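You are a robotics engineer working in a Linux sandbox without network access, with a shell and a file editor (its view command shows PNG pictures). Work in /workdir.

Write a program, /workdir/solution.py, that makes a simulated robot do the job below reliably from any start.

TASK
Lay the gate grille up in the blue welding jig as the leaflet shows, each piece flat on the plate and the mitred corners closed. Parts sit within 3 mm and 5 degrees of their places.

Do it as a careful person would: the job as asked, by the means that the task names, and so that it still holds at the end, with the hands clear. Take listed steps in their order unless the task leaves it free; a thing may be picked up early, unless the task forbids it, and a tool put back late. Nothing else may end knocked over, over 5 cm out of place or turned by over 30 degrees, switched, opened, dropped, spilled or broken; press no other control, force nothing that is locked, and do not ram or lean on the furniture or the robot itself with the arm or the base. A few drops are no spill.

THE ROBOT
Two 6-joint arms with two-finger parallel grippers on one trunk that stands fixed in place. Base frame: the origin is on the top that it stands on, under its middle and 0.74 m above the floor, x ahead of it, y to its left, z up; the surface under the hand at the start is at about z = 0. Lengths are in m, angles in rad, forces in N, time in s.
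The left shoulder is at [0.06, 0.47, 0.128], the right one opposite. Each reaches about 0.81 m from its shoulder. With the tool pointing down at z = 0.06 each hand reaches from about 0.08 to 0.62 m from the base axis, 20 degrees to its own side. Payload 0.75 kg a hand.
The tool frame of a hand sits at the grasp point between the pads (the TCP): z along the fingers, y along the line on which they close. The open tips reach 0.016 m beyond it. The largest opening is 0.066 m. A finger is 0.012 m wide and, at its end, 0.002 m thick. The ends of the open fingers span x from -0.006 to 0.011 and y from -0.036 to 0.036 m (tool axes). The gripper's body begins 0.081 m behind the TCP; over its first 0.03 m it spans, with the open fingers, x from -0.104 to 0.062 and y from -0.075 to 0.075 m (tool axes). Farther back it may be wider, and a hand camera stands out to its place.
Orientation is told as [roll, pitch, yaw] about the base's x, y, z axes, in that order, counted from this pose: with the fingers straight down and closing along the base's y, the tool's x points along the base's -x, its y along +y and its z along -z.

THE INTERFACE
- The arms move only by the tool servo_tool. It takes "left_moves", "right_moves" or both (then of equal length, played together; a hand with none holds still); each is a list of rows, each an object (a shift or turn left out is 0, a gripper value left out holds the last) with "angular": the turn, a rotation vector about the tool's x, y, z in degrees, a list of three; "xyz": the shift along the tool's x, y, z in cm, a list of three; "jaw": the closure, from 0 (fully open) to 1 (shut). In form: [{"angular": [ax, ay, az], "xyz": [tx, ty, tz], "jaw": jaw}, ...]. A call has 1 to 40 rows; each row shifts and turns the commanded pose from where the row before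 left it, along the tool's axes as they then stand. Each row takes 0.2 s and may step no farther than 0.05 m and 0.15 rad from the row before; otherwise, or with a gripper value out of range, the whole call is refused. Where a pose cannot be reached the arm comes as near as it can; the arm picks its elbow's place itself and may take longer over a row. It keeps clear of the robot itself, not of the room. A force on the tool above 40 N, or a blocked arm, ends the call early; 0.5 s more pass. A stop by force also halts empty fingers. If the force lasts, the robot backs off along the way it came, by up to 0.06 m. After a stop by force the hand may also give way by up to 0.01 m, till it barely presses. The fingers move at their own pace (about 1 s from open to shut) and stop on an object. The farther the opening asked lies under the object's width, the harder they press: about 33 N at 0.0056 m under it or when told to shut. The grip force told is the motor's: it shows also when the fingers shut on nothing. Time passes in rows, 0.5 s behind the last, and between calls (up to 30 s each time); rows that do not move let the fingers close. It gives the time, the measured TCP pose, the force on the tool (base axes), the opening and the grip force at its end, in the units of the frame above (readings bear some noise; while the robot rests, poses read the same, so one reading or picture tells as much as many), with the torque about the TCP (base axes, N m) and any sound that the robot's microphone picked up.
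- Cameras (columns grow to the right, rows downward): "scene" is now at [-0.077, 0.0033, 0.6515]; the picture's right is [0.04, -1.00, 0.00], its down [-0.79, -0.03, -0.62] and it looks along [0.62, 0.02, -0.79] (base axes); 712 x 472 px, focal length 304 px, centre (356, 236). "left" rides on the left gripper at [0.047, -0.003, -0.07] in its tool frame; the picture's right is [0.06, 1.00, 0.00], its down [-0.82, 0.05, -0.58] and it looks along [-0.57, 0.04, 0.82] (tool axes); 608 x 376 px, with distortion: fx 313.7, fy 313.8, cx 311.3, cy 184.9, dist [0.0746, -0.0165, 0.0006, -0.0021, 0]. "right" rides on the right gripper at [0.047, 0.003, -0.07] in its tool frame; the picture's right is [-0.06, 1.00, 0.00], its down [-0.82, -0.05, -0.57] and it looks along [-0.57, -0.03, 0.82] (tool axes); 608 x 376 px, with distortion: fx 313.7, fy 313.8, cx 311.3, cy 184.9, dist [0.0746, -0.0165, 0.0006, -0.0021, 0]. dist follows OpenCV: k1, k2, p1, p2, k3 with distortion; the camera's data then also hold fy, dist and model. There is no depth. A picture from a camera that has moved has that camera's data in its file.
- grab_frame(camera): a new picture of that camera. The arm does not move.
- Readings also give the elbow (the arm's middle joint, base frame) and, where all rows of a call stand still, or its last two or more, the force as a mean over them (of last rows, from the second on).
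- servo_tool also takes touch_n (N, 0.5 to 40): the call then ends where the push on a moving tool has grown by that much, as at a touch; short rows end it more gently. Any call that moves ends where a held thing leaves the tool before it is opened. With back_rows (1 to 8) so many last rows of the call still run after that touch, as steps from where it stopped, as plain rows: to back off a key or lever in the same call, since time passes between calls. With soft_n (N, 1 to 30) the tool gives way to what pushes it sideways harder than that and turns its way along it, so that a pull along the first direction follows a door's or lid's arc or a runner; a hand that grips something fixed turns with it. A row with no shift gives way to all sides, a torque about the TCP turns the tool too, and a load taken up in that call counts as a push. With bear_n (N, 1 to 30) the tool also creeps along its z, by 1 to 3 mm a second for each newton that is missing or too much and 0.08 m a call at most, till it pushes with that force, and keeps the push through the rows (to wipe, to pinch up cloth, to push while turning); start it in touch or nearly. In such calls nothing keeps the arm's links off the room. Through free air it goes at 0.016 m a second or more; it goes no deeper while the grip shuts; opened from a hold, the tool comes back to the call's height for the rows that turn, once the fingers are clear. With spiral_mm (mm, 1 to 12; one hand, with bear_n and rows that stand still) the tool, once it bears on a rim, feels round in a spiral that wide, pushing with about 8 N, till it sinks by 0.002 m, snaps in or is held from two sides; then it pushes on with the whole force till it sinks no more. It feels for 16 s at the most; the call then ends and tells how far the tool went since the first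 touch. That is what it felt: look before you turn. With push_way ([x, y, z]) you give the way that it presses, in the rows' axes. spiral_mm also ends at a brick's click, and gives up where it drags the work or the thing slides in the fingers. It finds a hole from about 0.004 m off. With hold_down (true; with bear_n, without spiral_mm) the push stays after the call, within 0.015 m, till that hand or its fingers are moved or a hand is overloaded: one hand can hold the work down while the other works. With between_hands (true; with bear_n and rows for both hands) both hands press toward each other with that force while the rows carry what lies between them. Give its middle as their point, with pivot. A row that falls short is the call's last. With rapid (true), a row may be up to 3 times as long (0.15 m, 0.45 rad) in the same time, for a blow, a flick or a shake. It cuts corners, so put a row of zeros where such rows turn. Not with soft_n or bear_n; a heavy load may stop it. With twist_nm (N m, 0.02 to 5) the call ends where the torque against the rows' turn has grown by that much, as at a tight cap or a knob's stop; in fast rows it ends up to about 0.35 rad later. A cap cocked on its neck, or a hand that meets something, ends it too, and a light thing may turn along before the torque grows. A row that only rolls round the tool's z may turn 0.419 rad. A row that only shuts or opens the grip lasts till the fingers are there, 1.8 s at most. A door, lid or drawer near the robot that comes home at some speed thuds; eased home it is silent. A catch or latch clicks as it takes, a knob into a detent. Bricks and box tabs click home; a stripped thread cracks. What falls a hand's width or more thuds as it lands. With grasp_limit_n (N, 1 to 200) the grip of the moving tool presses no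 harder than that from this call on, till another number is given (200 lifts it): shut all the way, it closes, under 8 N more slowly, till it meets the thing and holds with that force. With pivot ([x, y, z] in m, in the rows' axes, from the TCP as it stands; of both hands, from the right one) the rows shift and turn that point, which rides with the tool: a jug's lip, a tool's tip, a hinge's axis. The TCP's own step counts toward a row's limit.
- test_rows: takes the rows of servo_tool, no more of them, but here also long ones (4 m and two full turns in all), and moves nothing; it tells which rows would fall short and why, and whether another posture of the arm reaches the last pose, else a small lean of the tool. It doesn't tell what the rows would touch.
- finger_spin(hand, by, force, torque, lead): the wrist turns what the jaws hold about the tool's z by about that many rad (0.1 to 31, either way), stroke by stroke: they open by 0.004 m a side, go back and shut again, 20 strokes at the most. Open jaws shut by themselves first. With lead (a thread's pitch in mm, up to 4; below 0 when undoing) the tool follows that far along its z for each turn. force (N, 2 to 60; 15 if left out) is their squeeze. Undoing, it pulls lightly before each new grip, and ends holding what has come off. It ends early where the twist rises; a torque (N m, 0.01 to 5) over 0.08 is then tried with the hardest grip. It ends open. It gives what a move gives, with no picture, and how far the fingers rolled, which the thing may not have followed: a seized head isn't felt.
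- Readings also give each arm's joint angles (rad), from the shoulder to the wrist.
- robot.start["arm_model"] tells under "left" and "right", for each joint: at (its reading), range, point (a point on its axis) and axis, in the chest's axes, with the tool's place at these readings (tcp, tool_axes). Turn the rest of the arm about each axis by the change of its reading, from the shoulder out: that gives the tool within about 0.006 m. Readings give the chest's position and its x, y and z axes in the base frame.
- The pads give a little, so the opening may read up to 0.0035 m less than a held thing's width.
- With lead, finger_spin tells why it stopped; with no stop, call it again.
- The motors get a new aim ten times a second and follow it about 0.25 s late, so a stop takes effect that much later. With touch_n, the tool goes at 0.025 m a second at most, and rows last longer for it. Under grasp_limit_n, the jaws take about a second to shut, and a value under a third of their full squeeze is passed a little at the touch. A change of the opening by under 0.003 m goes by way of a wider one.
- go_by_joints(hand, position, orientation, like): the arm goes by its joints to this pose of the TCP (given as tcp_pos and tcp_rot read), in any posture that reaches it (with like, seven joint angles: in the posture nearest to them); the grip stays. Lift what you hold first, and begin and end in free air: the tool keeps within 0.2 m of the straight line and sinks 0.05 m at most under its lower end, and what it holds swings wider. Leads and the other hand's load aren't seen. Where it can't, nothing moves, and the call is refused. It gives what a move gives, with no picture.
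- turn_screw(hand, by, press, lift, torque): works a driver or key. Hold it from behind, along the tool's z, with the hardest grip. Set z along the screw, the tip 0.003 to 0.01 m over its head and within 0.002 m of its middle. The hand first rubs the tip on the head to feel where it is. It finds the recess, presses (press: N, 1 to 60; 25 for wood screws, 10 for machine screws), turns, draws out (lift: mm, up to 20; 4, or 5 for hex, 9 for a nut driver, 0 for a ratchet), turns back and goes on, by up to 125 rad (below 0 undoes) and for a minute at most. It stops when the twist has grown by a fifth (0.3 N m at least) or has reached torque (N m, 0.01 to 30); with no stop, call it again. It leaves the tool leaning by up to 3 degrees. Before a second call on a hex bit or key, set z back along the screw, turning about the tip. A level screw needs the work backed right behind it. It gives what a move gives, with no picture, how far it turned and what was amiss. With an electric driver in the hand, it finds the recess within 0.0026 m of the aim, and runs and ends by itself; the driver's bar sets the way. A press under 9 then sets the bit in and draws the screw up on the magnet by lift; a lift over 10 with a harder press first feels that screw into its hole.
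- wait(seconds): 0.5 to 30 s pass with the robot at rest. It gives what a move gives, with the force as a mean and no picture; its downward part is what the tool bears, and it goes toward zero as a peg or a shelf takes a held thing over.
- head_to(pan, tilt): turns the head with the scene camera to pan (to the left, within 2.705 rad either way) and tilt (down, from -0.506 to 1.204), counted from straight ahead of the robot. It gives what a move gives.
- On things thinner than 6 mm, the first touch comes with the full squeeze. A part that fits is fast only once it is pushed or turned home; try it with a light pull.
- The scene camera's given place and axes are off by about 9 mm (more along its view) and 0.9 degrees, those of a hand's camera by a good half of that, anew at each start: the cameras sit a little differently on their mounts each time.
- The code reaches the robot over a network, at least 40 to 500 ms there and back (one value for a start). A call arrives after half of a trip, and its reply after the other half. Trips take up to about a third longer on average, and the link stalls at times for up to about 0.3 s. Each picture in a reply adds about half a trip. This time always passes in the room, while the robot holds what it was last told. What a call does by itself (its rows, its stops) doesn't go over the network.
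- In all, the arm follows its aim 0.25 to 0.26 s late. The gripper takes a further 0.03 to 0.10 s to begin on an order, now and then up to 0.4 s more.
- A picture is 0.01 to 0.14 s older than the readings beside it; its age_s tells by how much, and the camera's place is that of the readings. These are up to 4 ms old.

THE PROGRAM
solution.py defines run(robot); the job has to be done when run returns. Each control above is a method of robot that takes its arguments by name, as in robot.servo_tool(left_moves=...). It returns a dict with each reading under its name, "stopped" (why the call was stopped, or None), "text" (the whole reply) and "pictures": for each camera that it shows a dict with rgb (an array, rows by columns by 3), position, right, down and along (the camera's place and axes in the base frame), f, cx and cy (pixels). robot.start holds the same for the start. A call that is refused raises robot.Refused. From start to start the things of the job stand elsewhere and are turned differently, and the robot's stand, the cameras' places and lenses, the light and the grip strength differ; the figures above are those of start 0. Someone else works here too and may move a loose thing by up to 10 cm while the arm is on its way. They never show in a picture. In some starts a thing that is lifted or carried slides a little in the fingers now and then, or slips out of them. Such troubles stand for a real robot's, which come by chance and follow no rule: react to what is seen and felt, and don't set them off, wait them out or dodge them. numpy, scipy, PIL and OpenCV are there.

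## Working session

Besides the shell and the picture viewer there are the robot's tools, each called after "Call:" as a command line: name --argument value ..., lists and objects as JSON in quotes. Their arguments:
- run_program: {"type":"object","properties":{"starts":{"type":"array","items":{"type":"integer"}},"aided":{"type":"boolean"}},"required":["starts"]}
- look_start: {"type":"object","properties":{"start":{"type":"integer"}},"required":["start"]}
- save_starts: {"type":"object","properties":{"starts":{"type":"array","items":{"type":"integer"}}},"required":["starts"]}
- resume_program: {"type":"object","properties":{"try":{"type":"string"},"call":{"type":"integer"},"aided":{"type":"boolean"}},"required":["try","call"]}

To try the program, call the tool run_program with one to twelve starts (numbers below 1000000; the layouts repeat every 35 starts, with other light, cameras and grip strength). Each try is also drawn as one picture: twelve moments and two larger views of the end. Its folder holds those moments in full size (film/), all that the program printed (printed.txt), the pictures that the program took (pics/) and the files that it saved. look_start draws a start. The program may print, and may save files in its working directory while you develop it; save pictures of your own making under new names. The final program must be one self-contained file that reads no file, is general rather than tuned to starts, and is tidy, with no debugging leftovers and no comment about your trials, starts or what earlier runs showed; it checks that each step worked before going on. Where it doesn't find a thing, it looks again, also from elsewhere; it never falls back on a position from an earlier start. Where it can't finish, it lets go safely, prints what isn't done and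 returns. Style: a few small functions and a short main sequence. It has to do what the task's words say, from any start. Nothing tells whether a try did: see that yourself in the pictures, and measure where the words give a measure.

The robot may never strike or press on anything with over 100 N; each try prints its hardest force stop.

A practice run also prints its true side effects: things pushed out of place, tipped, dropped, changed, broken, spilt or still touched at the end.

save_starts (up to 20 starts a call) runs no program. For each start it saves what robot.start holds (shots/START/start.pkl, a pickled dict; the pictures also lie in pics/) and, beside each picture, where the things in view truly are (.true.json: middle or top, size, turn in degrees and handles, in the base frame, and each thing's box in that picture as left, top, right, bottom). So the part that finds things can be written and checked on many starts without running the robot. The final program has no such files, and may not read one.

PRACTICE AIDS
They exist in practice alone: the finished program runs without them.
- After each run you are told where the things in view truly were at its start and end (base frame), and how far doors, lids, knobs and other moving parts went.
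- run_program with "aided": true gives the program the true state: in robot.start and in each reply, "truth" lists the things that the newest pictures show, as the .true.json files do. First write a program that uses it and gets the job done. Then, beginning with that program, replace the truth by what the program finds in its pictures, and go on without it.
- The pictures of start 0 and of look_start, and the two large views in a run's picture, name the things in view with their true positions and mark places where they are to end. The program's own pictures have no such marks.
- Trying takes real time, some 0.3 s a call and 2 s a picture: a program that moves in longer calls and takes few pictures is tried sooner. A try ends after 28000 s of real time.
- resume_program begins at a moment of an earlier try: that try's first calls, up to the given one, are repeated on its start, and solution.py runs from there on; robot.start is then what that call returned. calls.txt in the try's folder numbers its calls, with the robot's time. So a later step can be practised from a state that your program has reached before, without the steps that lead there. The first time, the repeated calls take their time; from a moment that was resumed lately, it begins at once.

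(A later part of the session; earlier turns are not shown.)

Call:
run_program --starts '[253,231,232,233,235,236,239,240,242,243,244,211]' --aided true

```text
start 253: the program ran to its end; ended at 1732 s after 939 calls; force stops 0; side effects: none; picture: runs/020_start253/film.png
truly, at the start (base frame, m): blue welding jig middle [0.285, -0.04, 0.012], turned -90.0 degrees; grille ring middle [0.111, -0.2, 0.01], turned -4.0 degrees; grille ring middle [0.249, -0.34, 0.025], turned -26.0 degrees; grille ring middle [0.252, -0.509, 0.01], turned -28.0 degrees; grille ring middle [0.455, -0.402, 0.01], turned 88.0 degrees; grille diamond middle [0.448, -0.32, 0.01], turned 16.0 degrees; grille diamond middle [0.124, -0.358, 0.01], turned 46.0 degrees; grille bar middle [0.346, -0.366, 0.023], turned -76.0 degrees; grille bar middle [0.334, -0.503, 0.017], turned 108.0 degrees; long mitred tube middle [0.124, 0.287, 0.018], turned 127.0 degrees; long mitred tube middle [0.258, 0.255, 0.025], turned -90.0 degrees; short mitred tube middle [0.312, 0.255, 0.025], turned -90.0 degrees; short mitred tube middle [0.411, 0.27, 0.01], turned -93.0 degrees; ring board middle [0.285, -0.335, 0.008], turned -90.0 degrees; leaflet middle [0.5, -0.04, 0.133], turned -90.0 degrees; tube board middle [0.285, 0.255, 0.008], turned -90.0 degrees
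truly, at the end (base frame, m): blue welding jig middle [0.285, -0.04, 0.012], turned -90.0 degrees; grille ring middle [0.258, 0.031, 0.022], turned -20.0 degrees; grille ring middle [0.313, 0.031, 0.022], turned -99.0 degrees; grille ring middle [0.258, -0.111, 0.022], turned 48.0 degrees; grille ring middle [0.313, -0.111, 0.022], turned 135.0 degrees; grille diamond middle [0.258, -0.041, 0.022], turned 135.0 degrees; grille diamond middle [0.312, -0.041, 0.022], turned 45.0 degrees; grille bar middle [0.286, -0.076, 0.02], turned -180.0 degrees; grille bar middle [0.285, -0.005, 0.02], turned -180.0 degrees; long mitred tube middle [0.219, -0.039, 0.022], turned -90.0 degrees; long mitred tube middle [0.351, -0.04, 0.022], turned 90.0 degrees; short mitred tube middle [0.286, 0.068, 0.022], turned -180.0 degrees; short mitred tube middle [0.285, -0.148, 0.022], turned 0.0 degrees

start 231: the program ran to its end; ended at 27430 s after 11119 calls; force stops 0; side effects: none; picture: runs/020_start231/film.png
truly, at the start (base frame, m): blue welding jig middle [0.335, 0.11, 0.012], turned -90.0 degrees; grille ring middle [0.193, -0.294, 0.01], turned -138.0 degrees; grille ring middle [0.32, -0.223, 0.025], turned -161.0 degrees; grille ring middle [0.499, -0.215, 0.01], turned 110.0 degrees; grille ring middle [0.176, -0.187, 0.01], turned -134.0 degrees; grille diamond middle [0.484, -0.328, 0.01], turned -106.0 degrees; grille diamond middle [0.351, -0.338, 0.017], turned -73.0 degrees; grille bar middle [0.186, -0.083, 0.008], turned -53.0 degrees; grille bar middle [0.339, -0.078, 0.023], turned 147.0 degrees; long mitred tube middle [0.254, 0.405, 0.025], turned -90.0 degrees; long mitred tube middle [0.192, 0.369, 0.01], turned 80.0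 degrees; short mitred tube middle [0.362, 0.405, 0.025], turned -90.0 degrees; short mitred tube middle [0.47, 0.451, 0.02], turned -143.0 degrees; ring board middle [0.335, -0.185, 0.008], turned -90.0 degrees; leaflet middle [0.55, 0.11, 0.133], turned -90.0 degrees; tube board middle [0.335, 0.405, 0.008], turned -90.0 degrees
truly, at the end (base frame, m): blue welding jig middle [0.335, 0.11, 0.012], turned -90.0 degrees; grille ring middle [0.308, 0.038, 0.022], turned -19.0 degrees; grille ring middle [0.307, 0.182, 0.022], turned -100.0 degrees; grille ring middle [0.362, 0.038, 0.022], turned 125.0 degrees; grille ring middle [0.097, -0.068, 0.01], turned -148.0 degrees; grille diamond middle [0.484, -0.328, 0.01], turned -106.0 degrees; grille diamond middle [0.351, -0.338, 0.017], turned -73.0 degrees; grille bar middle [0.186, -0.083, 0.008], turned -53.0 degrees; grille bar middle [0.339, -0.078, 0.023], turned 147.0 degrees; long mitred tube middle [0.254, 0.405, 0.025], turned -90.0 degrees; long mitred tube middle [0.192, 0.369, 0.01], turned 80.0 degrees; short mitred tube middle [0.362, 0.405, 0.025], turned -90.0 degrees; short mitred tube middle [0.47, 0.451, 0.02], turned -143.0 degrees; tube board middle [0.335, 0.405, 0.008], turned -90.0 degrees
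Trying again: there is no way to take the ring.
Trying again: there is no way to take the ring.
Trying again: there is no way to take the ring.
Trying again: there is no way to take the ring.
Trying again: there is no way to take the ring.
Trying again: there is no way to take the ring.
Trying again: there is no way to take the ring.
Trying again: there is no way to take the ring.
Trying again: there is no way to take the ring.
Trying again: there is no way to take the ring.
Trying again: there is no way to take the ring.
Trying again: there is no way to take the ring.
Trying again: there is no way to take the ring.
Trying again: there is no way to take the ring.
Not done: a ring is not in its place.
Not done: a diamond is not in its place.
Not done: a bar is not in its place.
Not done: a long tube is not in its place.
Not done: a short tube is not in its place.

start 232: the program ran to its end; ended at 1603 s after 768 calls; force stops 0; side effects: none; picture: runs/020_start232/film.png
truly, at the start (base frame, m): blue welding jig middle [0.335, 0.01, 0.012], turned -90.0 degrees; grille ring middle [0.212, -0.193, 0.02], turned 64.0 degrees; grille ring middle [0.265, -0.285, 0.025], turned -90.0 degrees; grille ring middle [0.33, -0.181, 0.025], turned -138.0 degrees; grille ring middle [0.18, -0.371, 0.01], turned 21.0 degrees; grille diamond middle [0.268, -0.439, 0.018], turned -120.0 degrees; grille diamond middle [0.336, -0.342, 0.025], turned -157.0 degrees; grille bar middle [0.519, -0.288, 0.008], turned -118.0 degrees; grille bar middle [0.439, -0.436, 0.008], turned 38.0 degrees; long mitred tube middle [0.219, 0.225, 0.024], turned 8.0 degrees; long mitred tube middle [0.188, 0.053, 0.01], turned -104.0 degrees; short mitred tube middle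 [0.46, 0.379, 0.01], turned -83.0 degrees; short mitred tube middle [0.356, 0.393, 0.025], turned 38.0 degrees; ring board middle [0.335, -0.285, 0.008], turned -90.0 degrees; leaflet middle [0.55, 0.01, 0.133], turned -90.0 degrees; tube board middle [0.335, 0.305, 0.008], turned -90.0 degrees
truly, at the end (base frame, m): blue welding jig middle [0.335, 0.01, 0.012], turned -90.0 degrees; grille ring middle [0.308, -0.061, 0.022], turned 34.0 degrees; grille ring middle [0.307, 0.081, 0.022], turned -75.0 degrees; grille ring middle [0.362, 0.081, 0.022], turned -125.0 degrees; grille ring middle [0.362, -0.061, 0.022], turned 23.0 degrees; grille diamond middle [0.362, 0.01, 0.022], turned 45.0 degrees; grille diamond middle [0.308, 0.01, 0.022], turned -134.0 degrees; grille bar middle [0.335, -0.026, 0.02], turned 0.0 degrees; grille bar middle [0.335, 0.045, 0.02], turned -180.0 degrees; long mitred tube middle [0.401, 0.01, 0.022], turned 90.0 degrees; long mitred tube middle [0.269, 0.01, 0.022], turned -90.0 degrees; short mitred tube middle [0.336, 0.119, 0.022], turned -180.0 degrees; short mitred tube middle [0.336, -0.098, 0.022], turned 0.0 degrees

start 233: the program ran to its end; ended at 2142 s after 1090 calls; force stops 0; side effects: none; picture: runs/020_start233/film.png
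truly, at the start (base frame, m): blue welding jig middle [0.335, 0.11, 0.012], turned -90.0 degrees; grille ring middle [0.172, 0.114, 0.01], turned 132.0 degrees; grille ring middle [0.184, -0.087, 0.01], turned 104.0 degrees; grille ring middle [0.18, -0.218, 0.01], turned -164.0 degrees; grille ring middle [0.313, -0.19, 0.025], turned -99.0 degrees; grille diamond middle [0.349, -0.073, 0.025], turned -169.0 degrees; grille diamond middle [0.481, -0.244, 0.01], turned -86.0 degrees; grille bar middle [0.417, -0.334, 0.019], turned -113.0 degrees; grille bar middle [0.225, -0.344, 0.008], turned -45.0 degrees; long mitred tube middle [0.254, 0.405, 0.025], turned -90.0 degrees; long mitred tube middle [0.196, 0.331, 0.01], turned 100.0 degrees; short mitred tube middle [0.32, 0.391, 0.025], turned 68.0 degrees; short mitred tube middle [0.474, 0.47, 0.017], turned -112.0 degrees; tube board middle [0.335, 0.405, 0.008], turned -90.0 degrees; leaflet middle [0.55, 0.11, 0.133], turned -90.0 degrees; ring board middle [0.335, -0.185, 0.008], turned -90.0 degrees
truly, at the end (base frame, m): blue welding jig middle [0.335, 0.11, 0.012], turned -90.0 degrees; grille ring middle [0.308, 0.181, 0.022], turned 159.0 degrees; grille ring middle [0.307, 0.039, 0.022], turned 167.0 degrees; grille ring middle [0.363, 0.039, 0.022], turned 164.0 degrees; grille ring middle [0.363, 0.181, 0.022], turned -40.0 degrees; grille diamond middle [0.362, 0.11, 0.022], turned 135.0 degrees; grille diamond middle [0.308, 0.11, 0.022], turned -44.0 degrees; grille bar middle [0.335, 0.074, 0.02], turned 0.0 degrees; grille bar middle [0.335, 0.146, 0.02], turned -180.0 degrees; long mitred tube middle [0.269, 0.11, 0.022], turned -90.0 degrees; long mitred tube middle [0.401, 0.11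, 0.022], turned 90.0 degrees; short mitred tube middle [0.335, 0.218, 0.022], turned -180.0 degrees; short mitred tube middle [0.335, 0.002, 0.022], turned 0.0 degrees; tube board middle [0.335, 0.405, 0.008], turned -90.0 degrees

start 235: the program ran to its end; ended at 1505 s after 761 calls; force stops 0; side effects: none; picture: runs/020_start235/film.png
truly, at the start (base frame, m): blue welding jig middle [0.335, 0.01, 0.012], turned -90.0 degrees; grille ring middle [0.158, 0.031, 0.01], turned 148.0 degrees; grille ring middle [0.214, -0.296, 0.02], turned 130.0 degrees; grille ring middle [0.391, -0.196, 0.025], turned 170.0 degrees; grille ring middle [0.269, -0.182, 0.025], turned 73.0 degrees; grille diamond middle [0.348, -0.462, 0.01], turned 93.0 degrees; grille diamond middle [0.206, -0.431, 0.01], turned 111.0 degrees; grille bar middle [0.49, -0.345, 0.008], turned -110.0 degrees; grille bar middle [0.335, -0.392, 0.023], turned -17.0 degrees; long mitred tube middle [0.146, 0.264, 0.01], turned -127.0 degrees; long mitred tube middle [0.304, 0.362, 0.025], turned -79.0 degrees; short mitred tube middle [0.49, 0.325, 0.01], turned -83.0 degrees; short mitred tube middle [0.379, 0.335, 0.025], turned -93.0 degrees; ring board middle [0.335, -0.285, 0.008], turned -90.0 degrees; tube board middle [0.321, 0.303, 0.008], turned -90.0 degrees; leaflet middle [0.55, 0.01, 0.133], turned -90.0 degrees
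truly, at the end (base frame, m): blue welding jig middle [0.335, 0.01, 0.012], turned -90.0 degrees; grille ring middle [0.308, 0.082, 0.022], turned 171.0 degrees; grille ring middle [0.308, -0.061, 0.022], turned 101.0 degrees; grille ring middle [0.363, -0.061, 0.022], turned 125.0 degrees; grille ring middle [0.363, 0.082, 0.022], turned 40.0 degrees; grille diamond middle [0.362, 0.009, 0.022], turned 135.0 degrees; grille diamond middle [0.308, 0.01, 0.022], turned 135.0 degrees; grille bar middle [0.336, -0.026, 0.02], turned 180.0 degrees; grille bar middle [0.336, 0.047, 0.02], turned -180.0 degrees; long mitred tube middle [0.27, 0.01, 0.022], turned -90.0 degrees; long mitred tube middle [0.401, 0.01, 0.022], turned 90.0 degrees; short mitred tube middle [0.336, -0.098, 0.022], turned 0.0 degrees; short mitred tube middle [0.335, 0.119, 0.022], turned -180.0 degrees

start 236: the program ran to its end; ended at 2370 s after 1227 calls; force stops 0; side effects: none; picture: runs/020_start236/film.png
truly, at the start (base frame, m): blue welding jig middle [0.335, 0.01, 0.012], turned -90.0 degrees; grille ring middle [0.191, -0.105, 0.01], turned 76.0 degrees; grille ring middle [0.311, -0.351, 0.025], turned -165.0 degrees; grille ring middle [0.161, -0.015, 0.01], turned -114.0 degrees; grille ring middle [0.23, -0.414, 0.019], turned 67.0 degrees; grille diamond middle [0.288, -0.197, 0.025], turned 65.0 degrees; grille diamond middle [0.187, -0.267, 0.01], turned 31.0 degrees; grille bar middle [0.456, -0.346, 0.02], turned 22.0 degrees; grille bar middle [0.345, -0.466, 0.008], turned -129.0 degrees; long mitred tube middle [0.187, 0.325, 0.01], turned 96.0 degrees; long mitred tube middle [0.409, 0.418, 0.025], turned 2.0 degrees; short mitred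 tube middle [0.314, 0.31, 0.025], turned -107.0 degrees; short mitred tube middle [0.413, 0.259, 0.025], turned 104.0 degrees; leaflet middle [0.55, 0.01, 0.133], turned -90.0 degrees; ring board middle [0.335, -0.285, 0.008], turned -90.0 degrees; tube board middle [0.33, 0.315, 0.008], turned -88.0 degrees
truly, at the end (base frame, m): blue welding jig middle [0.335, 0.01, 0.012], turned -90.0 degrees; grille ring middle [0.362, -0.061, 0.022], turned 65.0 degrees; grille ring middle [0.362, 0.081, 0.022], turned -179.0 degrees; grille ring middle [0.307, -0.061, 0.022], turned -128.0 degrees; grille ring middle [0.308, 0.082, 0.022], turned -52.0 degrees; grille diamond middle [0.308, 0.01, 0.022], turned 45.0 degrees; grille diamond middle [0.362, 0.01, 0.022], turned -45.0 degrees; grille bar middle [0.334, 0.046, 0.02], turned -1.0 degrees; grille bar middle [0.335, -0.026, 0.02], turned -180.0 degrees; long mitred tube middle [0.269, 0.01, 0.022], turned -90.0 degrees; long mitred tube middle [0.401, 0.01, 0.022], turned 90.0 degrees; short mitred tube middle [0.335, 0.119, 0.022], turned 180.0 degrees; short mitred tube middle [0.335, -0.098, 0.022], turned 0.0 degrees
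Trying again: left arm: stopped in row 11 (left hand): the held thing left the tool.
Trying again: the short tube slipped out.
Trying again: the short tube is not where it was.
Trying again: the short tube is not where it was.

start 239: the program ran to its end; ended at 1461 s after 860 calls; force stops 0; side effects: none; picture: runs/020_start239/film.png
truly, at the start (base frame, m): blue welding jig middle [0.335, 0.01, 0.012], turned -90.0 degrees; grille ring middle [0.159, -0.244, 0.01], turned 29.0 degrees; grille ring middle [0.28, -0.316, 0.025], turned 104.0 degrees; grille ring middle [0.438, -0.4, 0.021], turned -13.0 degrees; grille ring middle [0.318, -0.185, 0.025], turned 46.0 degrees; grille diamond middle [0.499, -0.268, 0.01], turned -7.0 degrees; grille diamond middle [0.434, -0.315, 0.025], turned -6.0 degrees; grille bar middle [0.42, -0.215, 0.023], turned -90.0 degrees; grille bar middle [0.261, -0.458, 0.016], turned 96.0 degrees; long mitred tube middle [0.249, 0.277, 0.025], turned 82.0 degrees; long mitred tube middle [0.186, 0.057, 0.01], turned -92.0 degrees; short mitred tube middle [0.475, 0.327, 0.01], turned -72.0 degrees; short mitred tube middle [0.179, 0.366, 0.01], turned 73.0 degrees; ring board middle [0.335, -0.285, 0.008], turned -90.0 degrees; tube board middle [0.335, 0.305, 0.008], turned -90.0 degrees; leaflet middle [0.55, 0.01, 0.133], turned -90.0 degrees
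truly, at the end (base frame, m): blue welding jig middle [0.335, 0.01, 0.012], turned -90.0 degrees; grille ring middle [0.308, -0.061, 0.022], turned 12.0 degrees; grille ring middle [0.363, -0.061, 0.022], turned 120.0 degrees; grille ring middle [0.363, 0.081, 0.022], turned 15.0 degrees; grille ring middle [0.308, 0.081, 0.022], turned 62.0 degrees; grille diamond middle [0.362, 0.01, 0.022], turned -45.0 degrees; grille diamond middle [0.308, 0.01, 0.022], turned 45.0 degrees; grille bar middle [0.335, 0.046, 0.02], turned 180.0 degrees; grille bar middle [0.335, -0.026, 0.02], turned -180.0 degrees; long mitred tube middle [0.401, 0.01, 0.022], turned 90.0 degrees; long mitred tube middle [0.27, 0.011, 0.022], turned -90.0 degrees; short mitred tube middle [0.335, -0.098, 0.022], turned 0.0 degrees; short mitred tube middle [0.335, 0.119, 0.022], turned -180.0 degrees

start 240: the program ran to its end; ended at 2612 s after 1568 calls; force stops 0; side effects: none; picture: runs/020_start240/film.png
truly, at the start (base frame, m): blue welding jig middle [0.335, -0.09, 0.012], turned -90.0 degrees; grille ring middle [0.237, -0.302, 0.025], turned 163.0 degrees; grille ring middle [0.217, -0.555, 0.01], turned 138.0 degrees; grille ring middle [0.495, -0.427, 0.01], turned 102.0 degrees; grille ring middle [0.169, -0.155, 0.01], turned 59.0 degrees; grille diamond middle [0.31, -0.414, 0.025], turned -125.0 degrees; grille diamond middle [0.162, -0.27, 0.01], turned 119.0 degrees; grille bar middle [0.203, -0.421, 0.008], turned -99.0 degrees; grille bar middle [0.385, -0.563, 0.008], turned 44.0 degrees; long mitred tube middle [0.254, 0.205, 0.025], turned -90.0 degrees; long mitred tube middle [0.308, 0.205, 0.025], turned -90.0 degrees; short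 mitred tube middle [0.173, 0.102, 0.01], turned -126.0 degrees; short mitred tube middle [0.428, 0.294, 0.025], turned 52.0 degrees; tube board middle [0.335, 0.205, 0.008], turned -90.0 degrees; leaflet middle [0.55, -0.09, 0.133], turned -90.0 degrees; ring board middle [0.335, -0.385, 0.008], turned -90.0 degrees
truly, at the end (base frame, m): blue welding jig middle [0.335, -0.09, 0.012], turned -90.0 degrees; grille ring middle [0.307, -0.019, 0.022], turned -178.0 degrees; grille ring middle [0.363, -0.019, 0.022], turned -95.0 degrees; grille ring middle [0.363, -0.161, 0.022], turned 154.0 degrees; grille ring middle [0.308, -0.161, 0.022], turned 27.0 degrees; grille diamond middle [0.362, -0.091, 0.022], turned -135.0 degrees; grille diamond middle [0.308, -0.091, 0.022], turned 135.0 degrees; grille bar middle [0.336, -0.126, 0.02], turned 180.0 degrees; grille bar middle [0.336, -0.055, 0.02], turned 0.0 degrees; long mitred tube middle [0.27, -0.09, 0.022], turned -90.0 degrees; long mitred tube middle [0.401, -0.09, 0.022], turned 90.0 degrees; short mitred tube middle [0.336, 0.02, 0.022], turned 180.0 degrees; short mitred tube middle [0.335, -0.198, 0.022], turned 0.0 degrees
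Trying again: the fingers do not get down beside the bar.
Trying again: the long tube slipped out.

start 242: the program ran to its end; ended at 1914 s after 889 calls; force stops 0; side effects: none; picture: runs/020_start242/film.png
truly, at the start (base frame, m): blue welding jig middle [0.286, -0.034, 0.012], turned 1.0 degrees; grille ring middle [0.323, -0.394, 0.025], turned -165.0 degrees; grille ring middle [0.204, -0.348, 0.018], turned -121.0 degrees; grille ring middle [0.35, -0.2, 0.025], turned -90.0 degrees; grille ring middle [0.277, -0.208, 0.025], turned 177.0 degrees; grille diamond middle [0.228, -0.425, 0.017], turned 51.0 degrees; grille diamond middle [0.403, -0.405, 0.025], turned -21.0 degrees; grille bar middle [0.349, -0.307, 0.023], turned 29.0 degrees; grille bar middle [0.514, -0.344, 0.008], turned 52.0 degrees; long mitred tube middle [0.241, 0.316, 0.025], turned -90.0 degrees; long mitred tube middle [0.307, 0.23, 0.025], turned -87.0 degrees; short mitred tube middle [0.175, 0.335, 0.01], turned -86.0 degrees; short mitred tube middle [0.461, 0.372, 0.02], turned 148.0 degrees; ring board middle [0.335, -0.285, 0.008], turned -90.0 degrees; tube board middle [0.322, 0.316, 0.008], turned -90.0 degrees; leaflet middle [0.55, 0.01, 0.133], turned -90.0 degrees
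truly, at the end (base frame, m): blue welding jig middle [0.286, -0.034, 0.012], turned 1.0 degrees; grille ring middle [0.356, -0.005, 0.022], turned -119.0 degrees; grille ring middle [0.214, -0.008, 0.022], turned -130.0 degrees; grille ring middle [0.358, -0.06, 0.022], turned -74.0 degrees; grille ring middle [0.215, -0.062, 0.022], turned -168.0 degrees; grille diamond middle [0.286, -0.007, 0.022], turned 136.0 degrees; grille diamond middle [0.287, -0.061, 0.022], turned 46.0 degrees; grille bar middle [0.251, -0.034, 0.02], turned 89.0 degrees; grille bar middle [0.322, -0.033, 0.02], turned -88.0 degrees; long mitred tube middle [0.285, 0.032, 0.022], turned -179.0 degrees; long mitred tube middle [0.287, -0.099, 0.022], turned 1.0 degrees; short mitred tube middle [0.176, -0.036, 0.022], turned -89.0 degrees; short mitred tube middle [0.396, -0.031, 0.022], turned -89.0 degrees
Trying again: the short tube slipped out.
Trying again: there is no way to carry the short tube.

start 243: the program ran to its end; ended at 1678 s after 835 calls; force stops 0; side effects: none; picture: runs/020_start243/film.png
truly, at the start (base frame, m): blue welding jig middle [0.335, 0.11, 0.012], turned -90.0 degrees; grille ring middle [0.228, -0.093, 0.025], turned 67.0 degrees; grille ring middle [0.495, -0.176, 0.01], turned -168.0 degrees; grille ring middle [0.309, -0.27, 0.025], turned -84.0 degrees; grille ring middle [0.167, -0.259, 0.01], turned -92.0 degrees; grille diamond middle [0.367, -0.366, 0.01], turned -108.0 degrees; grille diamond middle [0.203, -0.329, 0.01], turned 131.0 degrees; grille bar middle [0.185, 0.007, 0.008], turned -58.0 degrees; grille bar middle [0.278, -0.153, 0.023], turned 5.0 degrees; long mitred tube middle [0.254, 0.405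, 0.025], turned -90.0 degrees; long mitred tube middle [0.177, 0.282, 0.01], turned -74.0 degrees; short mitred tube middle [0.438, 0.487, 0.025], turned -53.0 degrees; short mitred tube middle [0.31, 0.433, 0.025], turned -93.0 degrees; ring board middle [0.335, -0.185, 0.008], turned -90.0 degrees; leaflet middle [0.55, 0.11, 0.133], turned -90.0 degrees; tube board middle [0.335, 0.405, 0.008], turned -90.0 degrees
truly, at the end (base frame, m): blue welding jig middle [0.335, 0.11, 0.012], turned -90.0 degrees; grille ring middle [0.308, 0.181, 0.022], turned 82.0 degrees; grille ring middle [0.363, 0.039, 0.022], turned 102.0 degrees; grille ring middle [0.363, 0.181, 0.022], turned -24.0 degrees; grille ring middle [0.307, 0.039, 0.022], turned 16.0 degrees; grille diamond middle [0.308, 0.109, 0.022], turned -45.0 degrees; grille diamond middle [0.362, 0.11, 0.022], turned -45.0 degrees; grille bar middle [0.334, 0.145, 0.02], turned 0.0 degrees; grille bar middle [0.334, 0.074, 0.02], turned -180.0 degrees; long mitred tube middle [0.269, 0.111, 0.022], turned -90.0 degrees; long mitred tube middle [0.401, 0.11, 0.022], turned 90.0 degrees; short mitred tube middle [0.335, 0.219, 0.022], turned -180.0 degrees; short mitred tube middle [0.334, 0.001, 0.022], turned 0.0 degrees; tube board middle [0.335, 0.405, 0.008], turned -90.0 degrees
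Trying again: the fingers do not get down beside the ring.

start 244: the program ran to its end; ended at 1807 s after 897 calls; force stops 0; side effects: none; picture: runs/020_start244/film.png
truly, at the start (base frame, m): blue welding jig middle [0.324, -0.003, 0.012], turned 93.0 degrees; grille ring middle [0.158, 0.065, 0.01], turned -18.0 degrees; grille ring middle [0.22, -0.263, 0.022], turned 57.0 degrees; grille ring middle [0.182, -0.359, 0.01], turned -123.0 degrees; grille ring middle [0.436, -0.422, 0.019], turned 48.0 degrees; grille diamond middle [0.357, -0.445, 0.01], turned 151.0 degrees; grille diamond middle [0.309, -0.273, 0.025], turned 117.0 degrees; grille bar middle [0.449, -0.241, 0.022], turned -179.0 degrees; grille bar middle [0.455, -0.326, 0.02], turned 166.0 degrees; long mitred tube middle [0.185, 0.263, 0.019], turned -58.0 degrees; long mitred tube middle [0.308, 0.305, 0.025], turned -90.0 degrees; short mitred tube middle [0.362, 0.305, 0.025], turned -90.0 degrees; short mitred tube middle [0.411, 0.368, 0.025], turned -103.0 degrees; tube board middle [0.335, 0.305, 0.008], turned -90.0 degrees; ring board middle [0.335, -0.285, 0.008], turned -90.0 degrees; leaflet middle [0.55, 0.01, 0.133], turned -90.0 degrees
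truly, at the end (base frame, m): blue welding jig middle [0.324, -0.004, 0.012], turned 93.0 degrees; grille ring middle [0.293, 0.066, 0.022], turned 2.0 degrees; grille ring middle [0.301, -0.076, 0.022], turned 23.0 degrees; grille ring middle [0.348, 0.069, 0.022], turned 46.0 degrees; grille ring middle [0.356, -0.073, 0.022], turned 117.0 degrees; grille diamond middle [0.297, -0.006, 0.022], turned 138.0 degrees; grille diamond middle [0.352, -0.003, 0.022], turned -132.0 degrees; grille bar middle [0.326, -0.039, 0.02], turned -177.0 degrees; grille bar middle [0.322, 0.032, 0.02], turned 3.0 degrees; long mitred tube middle [0.259, -0.008, 0.022], turned -87.0 degrees; long mitred tube middle [0.39, 0.001, 0.022], turned 93.0 degrees; short mitred tube middle [0.318, 0.105, 0.022], turned -177.0 degrees; short mitred tube middle [0.331, -0.112, 0.022], turned 3.0 degrees
Trying again: right arm: stopped in row 13 (right hand): the held thing left the tool.
Trying again: right arm: stopped in row 8 (right hand): the held thing left the tool.
Trying again: the long tube is not where it was.
Trying again: the long tube is not where it was.
Trying again: left arm: stopped in row 4 (left hand): the held thing left the tool.

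start 211: the program ran to its end; ended at 1976 s after 1559 calls; force stops 0; side effects: none; picture: runs/020_start211/film.png
truly, at the start (base frame, m): blue welding jig middle [0.335, 0.11, 0.012], turned -90.0 degrees; grille ring middle [0.24, -0.116, 0.025], turned 163.0 degrees; grille ring middle [0.238, -0.214, 0.025], turned -4.0 degrees; grille ring middle [0.165, 0.035, 0.01], turned 72.0 degrees; grille ring middle [0.352, -0.337, 0.018], turned -98.0 degrees; grille diamond middle [0.168, -0.111, 0.01], turned -161.0 degrees; grille diamond middle [0.276, -0.358, 0.01], turned 2.0 degrees; grille bar middle [0.4, -0.216, 0.023], turned 168.0 degrees; grille bar middle [0.471, -0.324, 0.008], turned 29.0 degrees; long mitred tube middle [0.217, 0.414, 0.023], turned -112.0 degrees; long mitred tube middle [0.306, 0.414, 0.025], turned -91.0 degrees; short mitred tube middle [0.51, 0.417, 0.017], turned -6.0 degrees; short mitred tube middle [0.498, 0.367, 0.018], turned -2.0 degrees; ring board middle [0.335, -0.185, 0.008], turned -90.0 degrees; tube board middle [0.333, 0.414, 0.008], turned -91.0 degrees; leaflet middle [0.55, 0.11, 0.133], turned -90.0 degrees
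truly, at the end (base frame, m): blue welding jig middle [0.335, 0.11, 0.012], turned -90.0 degrees; grille ring middle [0.362, 0.039, 0.022], turned 132.0 degrees; grille ring middle [0.308, 0.181, 0.022], turned 55.0 degrees; grille ring middle [0.308, 0.039, 0.022], turned 87.0 degrees; grille ring middle [0.363, 0.181, 0.022], turned 7.0 degrees; grille diamond middle [0.362, 0.109, 0.022], turned -135.0 degrees; grille diamond middle [0.308, 0.11, 0.022], turned 45.0 degrees; grille bar middle [0.335, 0.146, 0.02], turned 0.0 degrees; grille bar middle [0.336, 0.074, 0.02], turned 180.0 degrees; long mitred tube middle [0.401, 0.11, 0.022], turned 90.0 degrees; long mitred tube middle [0.269, 0.11, 0.022], turned -90.0 degrees; short mitred tube middle [0.334, 0.001, 0.022], turned 0.0 degrees; short mitred tube middle [0.335, 0.219, 0.022], turned -179.0 degrees; tube board middle [0.333, 0.414, 0.008], turned -91.0 degrees
Trying again: the long tube does not go into its place.
```

```bash
cd /workdir; ls; wc -l src/*; cat src/g_plan.py
```

```text
dev
pics
runs
shots
solution.py
src
src_v1
src_v2
src_v3
src_v4
src_v5
start0
view
  192 src/a_geometry.py
  197 src/b_vision.py
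    1 src/build.sh
  126 src/c_find.py
   77 src/d_arm.py
  194 src/e_motion.py
  301 src/f_bench.py
  168 src/g_plan.py
  278 src/h_work.py
  104 src/z_log.py
 1638 total


# ---------------------------------------------------------------- choosing a move

RELAY = 3.0  # what it costs to put a part down on the way and take it anew
TIP_OVER = np.radians(33)  # the tilt from which a tube that lay on its side is let fall flat

Move = collections.namedtuple("Move", "arm pose lean grasp goal")


def grasps(part):
    """Ways to hold a part across from above, as poses of the fingertips on it, with their costs."""
    piece, options = part.piece, []
    farthest = max(abs(piece.corners[:, 0]).min() - 0.007, 0)
    shifts = np.unique(np.clip(np.outer((MM, -MM), (0, 16, 33, 50, 65, 85)), -farthest, farthest))
    depths = list(zip((0.65 * piece.height, 0.0085, 0.0055), (0, 0.6, 2.5) if part.slot is None else (1.5, 0, 0.3)))
    for yaw, shift, pitch, (depth, drawback) in itertools.product(
            (0, np.pi)[:1 + (piece in TUBES)], shifts, (0, 0.2, -0.2, 0.4, -0.4, 0.6, -0.6, 0.75, -0.75), depths):
        options.append((uprights(part.pose) @ frame((shift, 0, piece.height / 2 - depth), (0, pitch, 0))
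                        @ level(yaw=yaw) @ DOWN,
                        drawback * (1 + 600 * abs(shift) * piece.length) + 8 * pitch ** 2
                        + (10000 if piece.hollow else 800) * shift ** 2))
    return map(np.array, zip(*options))


def free_spots(bench, part):
    """Poses in which the part would lie flat and clear of everything, on the table or a board."""
    piece = part.piece
    spine = np.linspace(-1, 1, 9)[:, None] * ((piece.length - piece.width) / 2, 0, 0)
    yaws = np.arange(0, 2 * np.pi / piece.turns - 0.01, np.pi / 6)
    spots = np.array([level(x, y, piece.height / 2, heading(bench.jig) + yaw)
                      for x in np.arange(0.1, 0.46, 0.02) for y in np.arange(-0.4, 0.5, 0.03) for yaw in yaws])
    points = spine @ spots[:, :3, :3].transpose(0, 2, 1) + spots[:, None, :3, 3]
    girth = piece.width * (0.7 if piece.hollow else 0.5) + 0.01
    free = ~over(JIG, bench.jig, points, girth).any(1)
    for board in bench.boards:
        upon = over(BOARD, board, points[:, 1:-1], -girth).all(1)
        free &= upon | ~over(BOARD, board, points, girth).any(1)
        spots[upon, 2, 3] += BOARD_TOP * MM
        points[upon, :, 2] += BOARD_TOP * MM
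    gaps = distance_to(points.reshape(-1, 3), bench.furniture[1:] + bench.pieces(part))
    return spots[free & (gaps.reshape(len(spots), -1).min(1) > min(girth, 0.039))]


def way_out(arm, piece, pose):
    """The shift that takes a piece away from the foot of the arm, where it would catch on the way up."""
    nearest = min((apply(pose, piece.points) - arm.base[:3, 3]) * (1, 1, 0), key=norm)
    return (0.125 * unit(nearest) - nearest) * (norm(nearest) < 0.118)


def lifted(piece, pose):
    """The pose raised so far that the piece clears whatever lies about."""
    return raised(pose, max(0.052 - apply(pose, piece.corners)[:, 2].min(), 0.02))


def carrying_route(bench, arm, part, held, start, goal):
    """A way for the hand to take the part from a lifted pose to above the goal, if there is one."""
    piece = part.piece
    load = np.c_[apply(held, piece.points), np.full(len(piece.points), 0.003)]
    points = np.vstack([hand_points(piece.width), load])
    return next(bench.routes(arm, start @ inv(held), lifted(piece, goal) @ inv(held), points, part), None)


def finger_room(bench, part, pose, grasp, plays=(0.008, 0.0058, 0.004, 0.0025)):
    """The best play to leave between each open finger and the part, and the room around them then."""
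    path = [frame(rise * (pose @ uprights(pose))[:3, 2]) @ pose @ grasp for rise in (0, 0.007, 0.03)]
    best = (0, -1)
    for play in plays:
        if play > min(best) and part.piece.width + 2 * play < OPEN:
            room = bench.room(path, hand_points(part.piece.width + 2 * play), part) + MM
            best = max(best, (play, room), key=min)
    return best


def hold_cost(bench, arm, part, pose, grasp, taking):
    """What it costs beyond the arm's strain to take or leave the part so: infinite if it cannot."""
    tips, above = pose @ grasp, lifted(part.piece, pose) @ grasp
    room = min(finger_room(bench, part, pose, grasp)) if taking else finger_room(bench, part, pose, grasp, [RELEASE])[1]
    if room < 0 or not arm.reaches([tips, above]):
        return np.inf
    if to_polar(arm.side, tips)[1] < 0.21 or norm(tips[:2, 3]) < 0.22:
        inward = frame(0.005 * unit((SHOULDER[arm.side] - tips[:3, 3]) * (1, 1, 0)))
        bench.park(arm)
        if not arm.accepts(list(arm.routes(arm.tips, above))[-2] + [tips, inward @ tips]):
            return np.inf
    failures = sum(other is arm and (abs(between(snag, tips)) < [0.01] * 3 + [0.1] * 3).all()
                   for other, snag in bench.snags)
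    return (max(4 - room / MM, 0) / 2) ** 2 + 2 * failures ** 2


def cheapest(bench, part, goals, lean):
    """The first move of the cheapest way to one of the goals, straight or by way of a free spot.

    The costs run over arm, pose, grasp and the piece's symmetries; only those that a way
    would use are checked for room.
    """
    piece, (holds, hold_costs) = part.piece, grasps(part)
    spots = free_spots(bench, part) @ inv(uprights(part.pose))
    poses = np.concatenate([[part.pose @ lean], goals, spots])[:, None] @ piece.symmetries
    costs = np.array([arm.strain(level(z=0.045) @ poses[:, None] @ holds[::3, None]).repeat(3, 1)
                      for arm in bench.arms], np.float32)
    least, checked, ends = costs.min(3), set(), slice(1, 1 + len(goals))
    detours = norm(poses[:, 0, :2, 3] - part.pose[:2, 3], axis=1)
    for _ in range(3000):
        start, finish = least[:, 0] + hold_costs, least[:, ends].min(1, initial=np.inf) + hold_costs
        onward = (least + finish[:, None]).min((0, 2)) + RELAY
        onward[ends], onward[0] = 0, np.inf
        totals = (least + start[:, None]).min((0, 2)) + onward + detours
        to = totals.argmin()
        if totals[to] == np.inf:
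            break
        side, hold = np.unravel_index((least[:, to] + start).argmin(), start.shape)
        used = [(side, 0, hold), (side, to, hold)]
        if to > len(goals):
            other, later = np.unravel_index((least[:, to] + finish).argmin(), start.shape)
            used += [(other, 1 + least[other, ends, later].argmin(), later), (other, to, later)]
        used = [(*key, costs[key].argmin()) for key in used]
        if checked.issuperset(used):
            arm, twin, goal = bench.arms[side], piece.symmetries[used[0][3]], poses[to, used[1][3]]
            free = lifted(piece, frame(way_out(arm, piece, part.pose)) @ part.pose @ lean @ twin)
            if carrying_route(bench, arm, part, inv(holds[hold]), free, goal):
                return totals[to], Move(arm, part.pose @ twin, inv(twin) @ lean @ twin, holds[hold], goal)
            costs[used[1]] = np.inf
            least[used[1][:3]] = costs[used[1][:3]].min()
        for key, taking in zip(used, (True, False, False, True)):
            if key not in checked:
                costs[key] += hold_cost(bench, bench.arms[key[0]], part, poses[key[1], key[3]], holds[key[2]], taking)
                least[key[:3]] = costs[key[:3]].min()
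                checked.add(key)
    return np.inf, None


def plan(bench, part, goals):
    """The next move. A part that is hard to get at is taken with a leaning hand, which rolls it a little."""
    least, best = np.inf, None
    for roll in (0, 0.3, -0.3, 0.5, -0.5):
        if least > 4 + 12 * abs(roll):
            cost, move = cheapest(bench, part, goals, frame(turn=(roll, 0, 0)))
            if cost + 12 * abs(roll) < least:
                least, best = cost + 12 * abs(roll), move
    if not best:
        raise Trouble(f"there is no way to take the {part.piece.name}")
    return best


def tipping_poses(bench, part):
    """Poses in which a tube that lies on its side would stand on an edge, ready to fall flat.

    It is turned back the way that it would have tumbled off its board.
    """
    piece, roll, poses = part.piece, uprights(part.pose), []
    grasp = roll @ level(z=piece.height / 2 - 0.0055) @ DOWN
    board = min(bench.boards, key=lambda board: apart(board, part.pose), default=bench.jig)
    way = -1 if (inv(part.pose @ roll) @ board)[1, 3] > 0 else 1
    for spot in free_spots(bench, part):
        tilted = level(yaw=heading(spot)) @ frame(turn=(way * (np.pi / 2 - TIP_OVER), 0, 0)) @ inv(roll)
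        pose = level(*spot[:2, 3]) @ resting(piece, tilted, spot[2, 3] - piece.height / 2)
        if bench.room([pose @ grasp], hand_points(piece.width), part) > 0:
            poses.append(pose)
    return np.array(poses).reshape(-1, 4, 4)


def goals_for(bench, part):
    """The free places of its kind, unless it has to be laid flat first."""
    if abs(uprights(part.pose)[2, 2]) < 0.5:
        return tipping_poses(bench, part)
    taken = [other.place for other in bench.parts if other.piece is part.piece and other is not part]
    return np.array([bench.jig @ place for i, place in enumerate(part.piece.places) if i not in taken])
```

```bash
cd /workdir; cat src/h_work.py
```

```text
# ---------------------------------------------------------------- picking up and setting down

FINGERTIPS = np.array([(-0.02, 0, 0), (0.02, 0, 0)])


def last_look(bench, part, move):
    """From just above the part, makes sure that it is still there and measures it once more."""
    piece, guess, above = part.piece, part.pose, raised(part.pose @ move.lean @ move.grasp, 0.05)
    if not any(bench.travel(move.arm, above @ frame((back, 0, 0))) for back in (0.025, 0)):
        raise Trouble(f"there is no way to the {piece.name}")
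    view = move.arm.view()
    if piece.hollow:
        guess = scan([view], piece, [level(*-guess[:2, 3]) @ guess], guess[:3, 3] + (0, 0, 0.01), 0.005, MM)[0][1]
    spread = abs(guess[:3, :3].T) @ (0.003, 0.003, 0.0005) * (0.04 / piece.length, 1, 1)
    pose, found = fit([view], piece, guess, np.r_[spread, [0.01] * 3], (3, 2) if piece.hollow else (8, 5, 3, 2),
                      others=bench.pieces(part))
    if found < 0.3:
        raise Trouble(f"the {piece.name} is not where it was")
    part.pose = pose


def take_hold(bench, part, move):
    """Closes the fingers on the part; gives its pose in the hand, centred and squared by them."""
    arm, pose = move.arm, part.pose @ move.lean
    play, room = finger_room(bench, part, pose, move.grasp)
    goal, up = pose @ move.grasp, (pose @ uprights(pose))[:3, 2]
    arm.opening = part.piece.width + 2 * play
    arm.line(frame(0.032 * up) @ goal)
    arm.settle(frame(0.019 * up) @ goal, FINGERTIPS, max(min(play, room) / 3, MM), 0.003)
    if not (arm.press(frame(0.007 * up) @ goal) and arm.settle(goal, FINGERTIPS, 0.0012, 0.0015, tries=4)):
        raise Trouble(f"the fingers do not get down beside the {part.piece.name}")
    arm.grip(0)
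    if not arm.holds(part.piece):
        raise Trouble(f"the fingers did not close on the {part.piece.name}")
    slide, across = between(inv(move.grasp), inv(arm.tips) @ part.pose), abs(move.grasp[:3, 1])
    return inv(move.grasp) @ twist(slide * np.r_[1 - across, across])


def check_hold(arm, view, piece, held):
    """The part's pose in the hand as the view shows it: it may have slid or swung between the fingers."""
    if not arm.holds(piece):
        raise Trouble(f"the {piece.name} slipped out")
    axes, pads = abs(held[:3, :3].T), level(z=-0.005)
    spread = np.r_[axes @ (0.005, 0.0005, 0.004), axes @ (0.005, 0.1, 0.02)]
    fits = [fit([view], piece, arm.tips @ held, spread, (10, 6, 4, 3))]
    for swing in (0, 0.13, -0.13, 0.26, -0.26, 0.4, -0.4):
        pose, found = fit([view], piece, arm.tips @ pads @ frame(turn=(0, swing, 0)) @ inv(pads) @ held,
                          spread, (24, 16, 10, 6, 4, 3))
        fits.append((pose, found - (0.08 if piece.hollow else 0.2)))
    pose, found = best_of(fits)
    seen = inv(arm.tips) @ pose
    moved = norm(apply(seen, piece.ends) - apply(held, piece.ends), axis=1).max()
    return seen if found > 0.25 and (piece.hollow or moved > MM + 0.015 * piece.length) else held


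def draw_out(arm, piece, held):
    start, shift = raised(arm.tips, 0.005), way_out(arm, piece, arm.tips @ held)
    if shift.any():
        arm.follow([start] + [frame(step) @ start for step in steps(0, shift, 0.005)], adapt=False)


def lift(arm, piece, held):
    """Raises the part clear of its surroundings; gives its pose in the hand."""
    if not arm.holds(piece):
        raise Trouble(f"the {piece.name} slipped out")
    arm.line(lifted(piece, arm.tips @ held) @ inv(held), 0.008)
    held = check_hold(arm, arm.view(), piece, held)
    if apply(arm.tips @ held, piece.corners)[:, 2].min() < 0.044:
        arm.line(lifted(piece, arm.tips @ held) @ inv(held), 0.008)
    return held


def carry(bench, arm, part, held, goal):
    """Brings the lifted part above its goal; gives its pose in the hand and the goal as seen there."""
    piece = part.piece
    path = carrying_route(bench, arm, part, held, arm.tips @ held, goal)
    if not path:
        raise Trouble(f"there is no way to carry the {piece.name}")
    arm.follow(path)
    view = arm.view()
    held = check_hold(arm, view, piece, held)
    if over(JIG, bench.jig, goal[:3, 3]):
        jig, found = sight_jig(view, bench.jig, bench.pieces(part) + [(piece, arm.tips @ held)])
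        if found > 0.35:
            goal = jig @ inv(bench.jig) @ goal
    return held, goal


def touch_down(arm, piece, held):
    """Lowers the part straight down until it rests on something."""
    start = arm.tips
    for depth in np.arange(0.005, apply(start @ held, piece.corners)[:, 2].min() + 0.012, 0.004):
        if not arm.press(raised(start, -depth), most=8):
            return


def stage(bench, goal, out, height, roll=0.0):
    """A place in the jig, moved outward and up by so many mm, and rolled outward edge up."""
    x, y, _ = apply(inv(bench.jig), goal[:3, 3])
    outward = bench.jig[:3, 1] * np.sign(y) if abs(y) > 0.015 else bench.jig[:3, 0] * np.sign(x)
    turn = goal[:3, :3].T @ np.cross(outward, (0, 0, roll))
    return frame(MM * (out * outward + (0, 0, height))) @ goal @ frame(turn=turn)


def enter(bench, arm, piece, held, goal):
    """Brings the part down between its neighbours, from a little outside; tells whether it went in.

    A bar goes into its narrow slot with one edge first. What rests on an edge is swayed off it.
    """
    def tips(step):
        return stage(bench, goal, *step) @ inv(held)

    def slide(out, *rest):
        return any(arm.press(tips((out + sway, *rest))) for sway in (0, 3, -3, 4.5, -4.5))

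    if piece.hollow:
        hovers, slides = [(1.5, 26), (1.5, 16), (0, 9)], []
    elif piece is BAR:
        way = 1 if arm.strain(tips((2.5, 27, 0.18))) < arm.strain(tips((-2.5, 27, -0.18))) + 0.3 else -1
        hovers = [(2.5 * way, 26, 0.18 * way)]
        slides = np.array([(2.5, 16, 0.18), (-3, 15, 0.18), (-2, 10, 0.13), (-0.5, 4, 0.05)]) * (way, 1, way)
    else:
        hovers, slides = [(6, 26), (5.5, 14.5)], [(0, 12.5), (0, 6)]
    ends, aside = apply(held, piece.ends), 0.0008 + 0.004 * piece.length
    return (all(arm.settle(tips(step), ends, aside, 0.002) for step in hovers)
            and all(slide(*step) for step in slides))


def seat(bench, arm, part, held, goal):
    """Sets the part on the plate; tells whether it got down. The last short tube closes the mitres."""
    piece = part.piece
    if part.place is None and not arm.settle(stage(bench, goal, -0.5 * (piece is SHORT_TUBE), 0.7) @ inv(held),
                                             apply(held, piece.ends), 0.0007 + 0.001 * piece.length, 0.0012):
        return False
    if piece is SHORT_TUBE and sum(other.place is not None for other in tubes(bench) if other is not part) == 3:
        arm.press(stage(bench, goal, -4, 0.7) @ inv(held))
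    return True


def deliver(bench, arm, part, held, goal):
    """Takes the held part to its goal and sets it down there."""
    for _ in range(3):
        held, target = carry(bench, arm, part, lift(arm, part.piece, held), goal)
        if not over(JIG, bench.jig, goal[:3, 3]):
            arm.settle(raised(goal, 0.01) @ inv(held), FINGERTIPS, 0.003, 0.003)
            touch_down(arm, part.piece, held)
            return
        if enter(bench, arm, part.piece, held, target) and seat(bench, arm, part, held, target):
            return
    raise Trouble(f"the {part.piece.name} does not go into its place")


def put_back(bench, arm, part, held, tips):
    """Returns a part to where the fingertips took it, or else lowers it where it is."""
    piece = part.piece
    with contextlib.suppress(Trouble):
        held = lift(arm, piece, held)
        carry(bench, arm, part, held, tips @ held)
    part.pose = level(*(arm.tips @ held)[:2, 3], 0.02, heading(arm.tips @ held))
    if arm.holds(piece):
        touch_down(arm, piece, held)


def let_go(arm, piece):
    """Opens the fingers a little, draws them up and off the piece, and opens them wide."""
    for _ in range(3):
        with contextlib.suppress(Trouble):
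            arm.relax()
            arm.grip(max(piece.width + 2 * RELEASE, arm.opening))
            arm.line(raised(arm.tips @ level(z=-0.015), 0.003), 0.005)
            arm.line(raised(arm.tips, 0.035))
            break
    arm.opening = OPEN


def bring(bench, part):
    """Brings a part one move nearer to a place in the jig, and looks how that went.

    One that is already down in its place is only slid the last bit of the way.
    """
    piece = part.piece
    part.tries, part.unsure = part.tries + 1, True
    bench.pushes += part.place is not None
    move = plan(bench, part, goals_for(bench, part) if part.slot is None else part.pose[None])
    arm, part.pose, sag, taken_at = move.arm, move.pose, move.arm.sag, None
    bench.snags.append((arm, move.pose @ move.lean @ move.grasp))
    last_look(bench, part, move)
    for tube in tubes(bench) if over(JIG, bench.jig, move.goal[:3, 3]) else ():
        tube.unsure |= tube.place is not None and SHORT_TUBE in (piece, tube.piece)
    try:
        held = take_hold(bench, part, move)
        draw_out(arm, piece, held)
        taken_at = arm.tips
        bench.snags[-1] = (arm, move.goal @ move.grasp)
        if part.slot is None:
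            deliver(bench, arm, part, held, move.goal)
        else:
            place = min(bench.jig @ piece.places[part.slot] @ piece.symmetries, key=lambda twin: norm(twin - move.pose))
            seat(bench, arm, part, held, part.pose @ inv(move.pose) @ place)
        part.pose, bench.snags = move.goal, bench.snags[:-1]
    except Trouble:
        if taken_at is not None:
            put_back(bench, arm, part, held, taken_at)
        raise
    finally:
        arm.sag = sag
        let_go(arm, piece)
    review(bench, part, arm)


# ---------------------------------------------------------------- the job

MOST_STEPS, MOST_PUSHES = 160, 4


def unfinished(bench):
    """The kinds of piece that still have an empty place, in the leaflet's order."""
    return [piece for piece in LEAFLET_ORDER
            if len({part.place for part in bench.parts if part.piece is piece} - {None}) < len(piece.places)]


def widest_gap(bench):
    return max(part.gap for part in bench.parts)


def next_part(bench):
    """The part to move next, in the leaflet's order; a missing one is looked for first.

    While a mitre of the full frame gapes, it is the short tube that lies farthest out.
    """
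    if not unfinished(bench):
        shorts = [part for part in bench.parts if part.piece is SHORT_TUBE]
        outermost = max(shorts, key=lambda tube: apart(tube.pose, bench.jig))
        return outermost if widest_gap(bench) > 0.0012 and bench.pushes < MOST_PUSHES else None
    piece = unfinished(bench)[0]
    if all(part.place is not None for part in bench.parts if part.piece is piece):
        search(bench, piece)
    loose = [part for part in bench.parts if part.piece is piece and part.place is None and part.tries < 14]
    return min(loose, key=lambda part: (part.tries // 4, part is not bench.last_seen), default=None)


def work_on(bench):
    """Does the next thing that the grille needs; tells whether there was one."""
    part = next((part for part in bench.parts if part.unsure), None) or next_part(bench)
    if part and (part.unsure or part is not bench.last_seen):
        review(bench, part)
    elif part:
        bring(bench, part)
    return part is not None


def lay_up(bench):
    for _ in range(MOST_STEPS):
        try:
            if not work_on(bench):
                return
        except (Trouble, bench.robot.Refused) as trouble:
            print(f"Trying again: {trouble}.")


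def run(robot):
    bench = Bench(robot)
    try:
        survey(bench)
        for arm in bench.arms:
            calibrate(bench, arm)
        take_stock(bench)
        lay_up(bench)
    except (Trouble, robot.Refused) as trouble:
        print(f"Giving up: {trouble}.")
    with contextlib.suppress(Trouble, robot.Refused):
        bench.park()
    for piece in unfinished(bench):
        print(f"Not done: a {piece.name} is not in its place.")
    if not unfinished(bench) and widest_gap(bench) > 0.002:
        print("Not done: a mitred corner is still open.")
```

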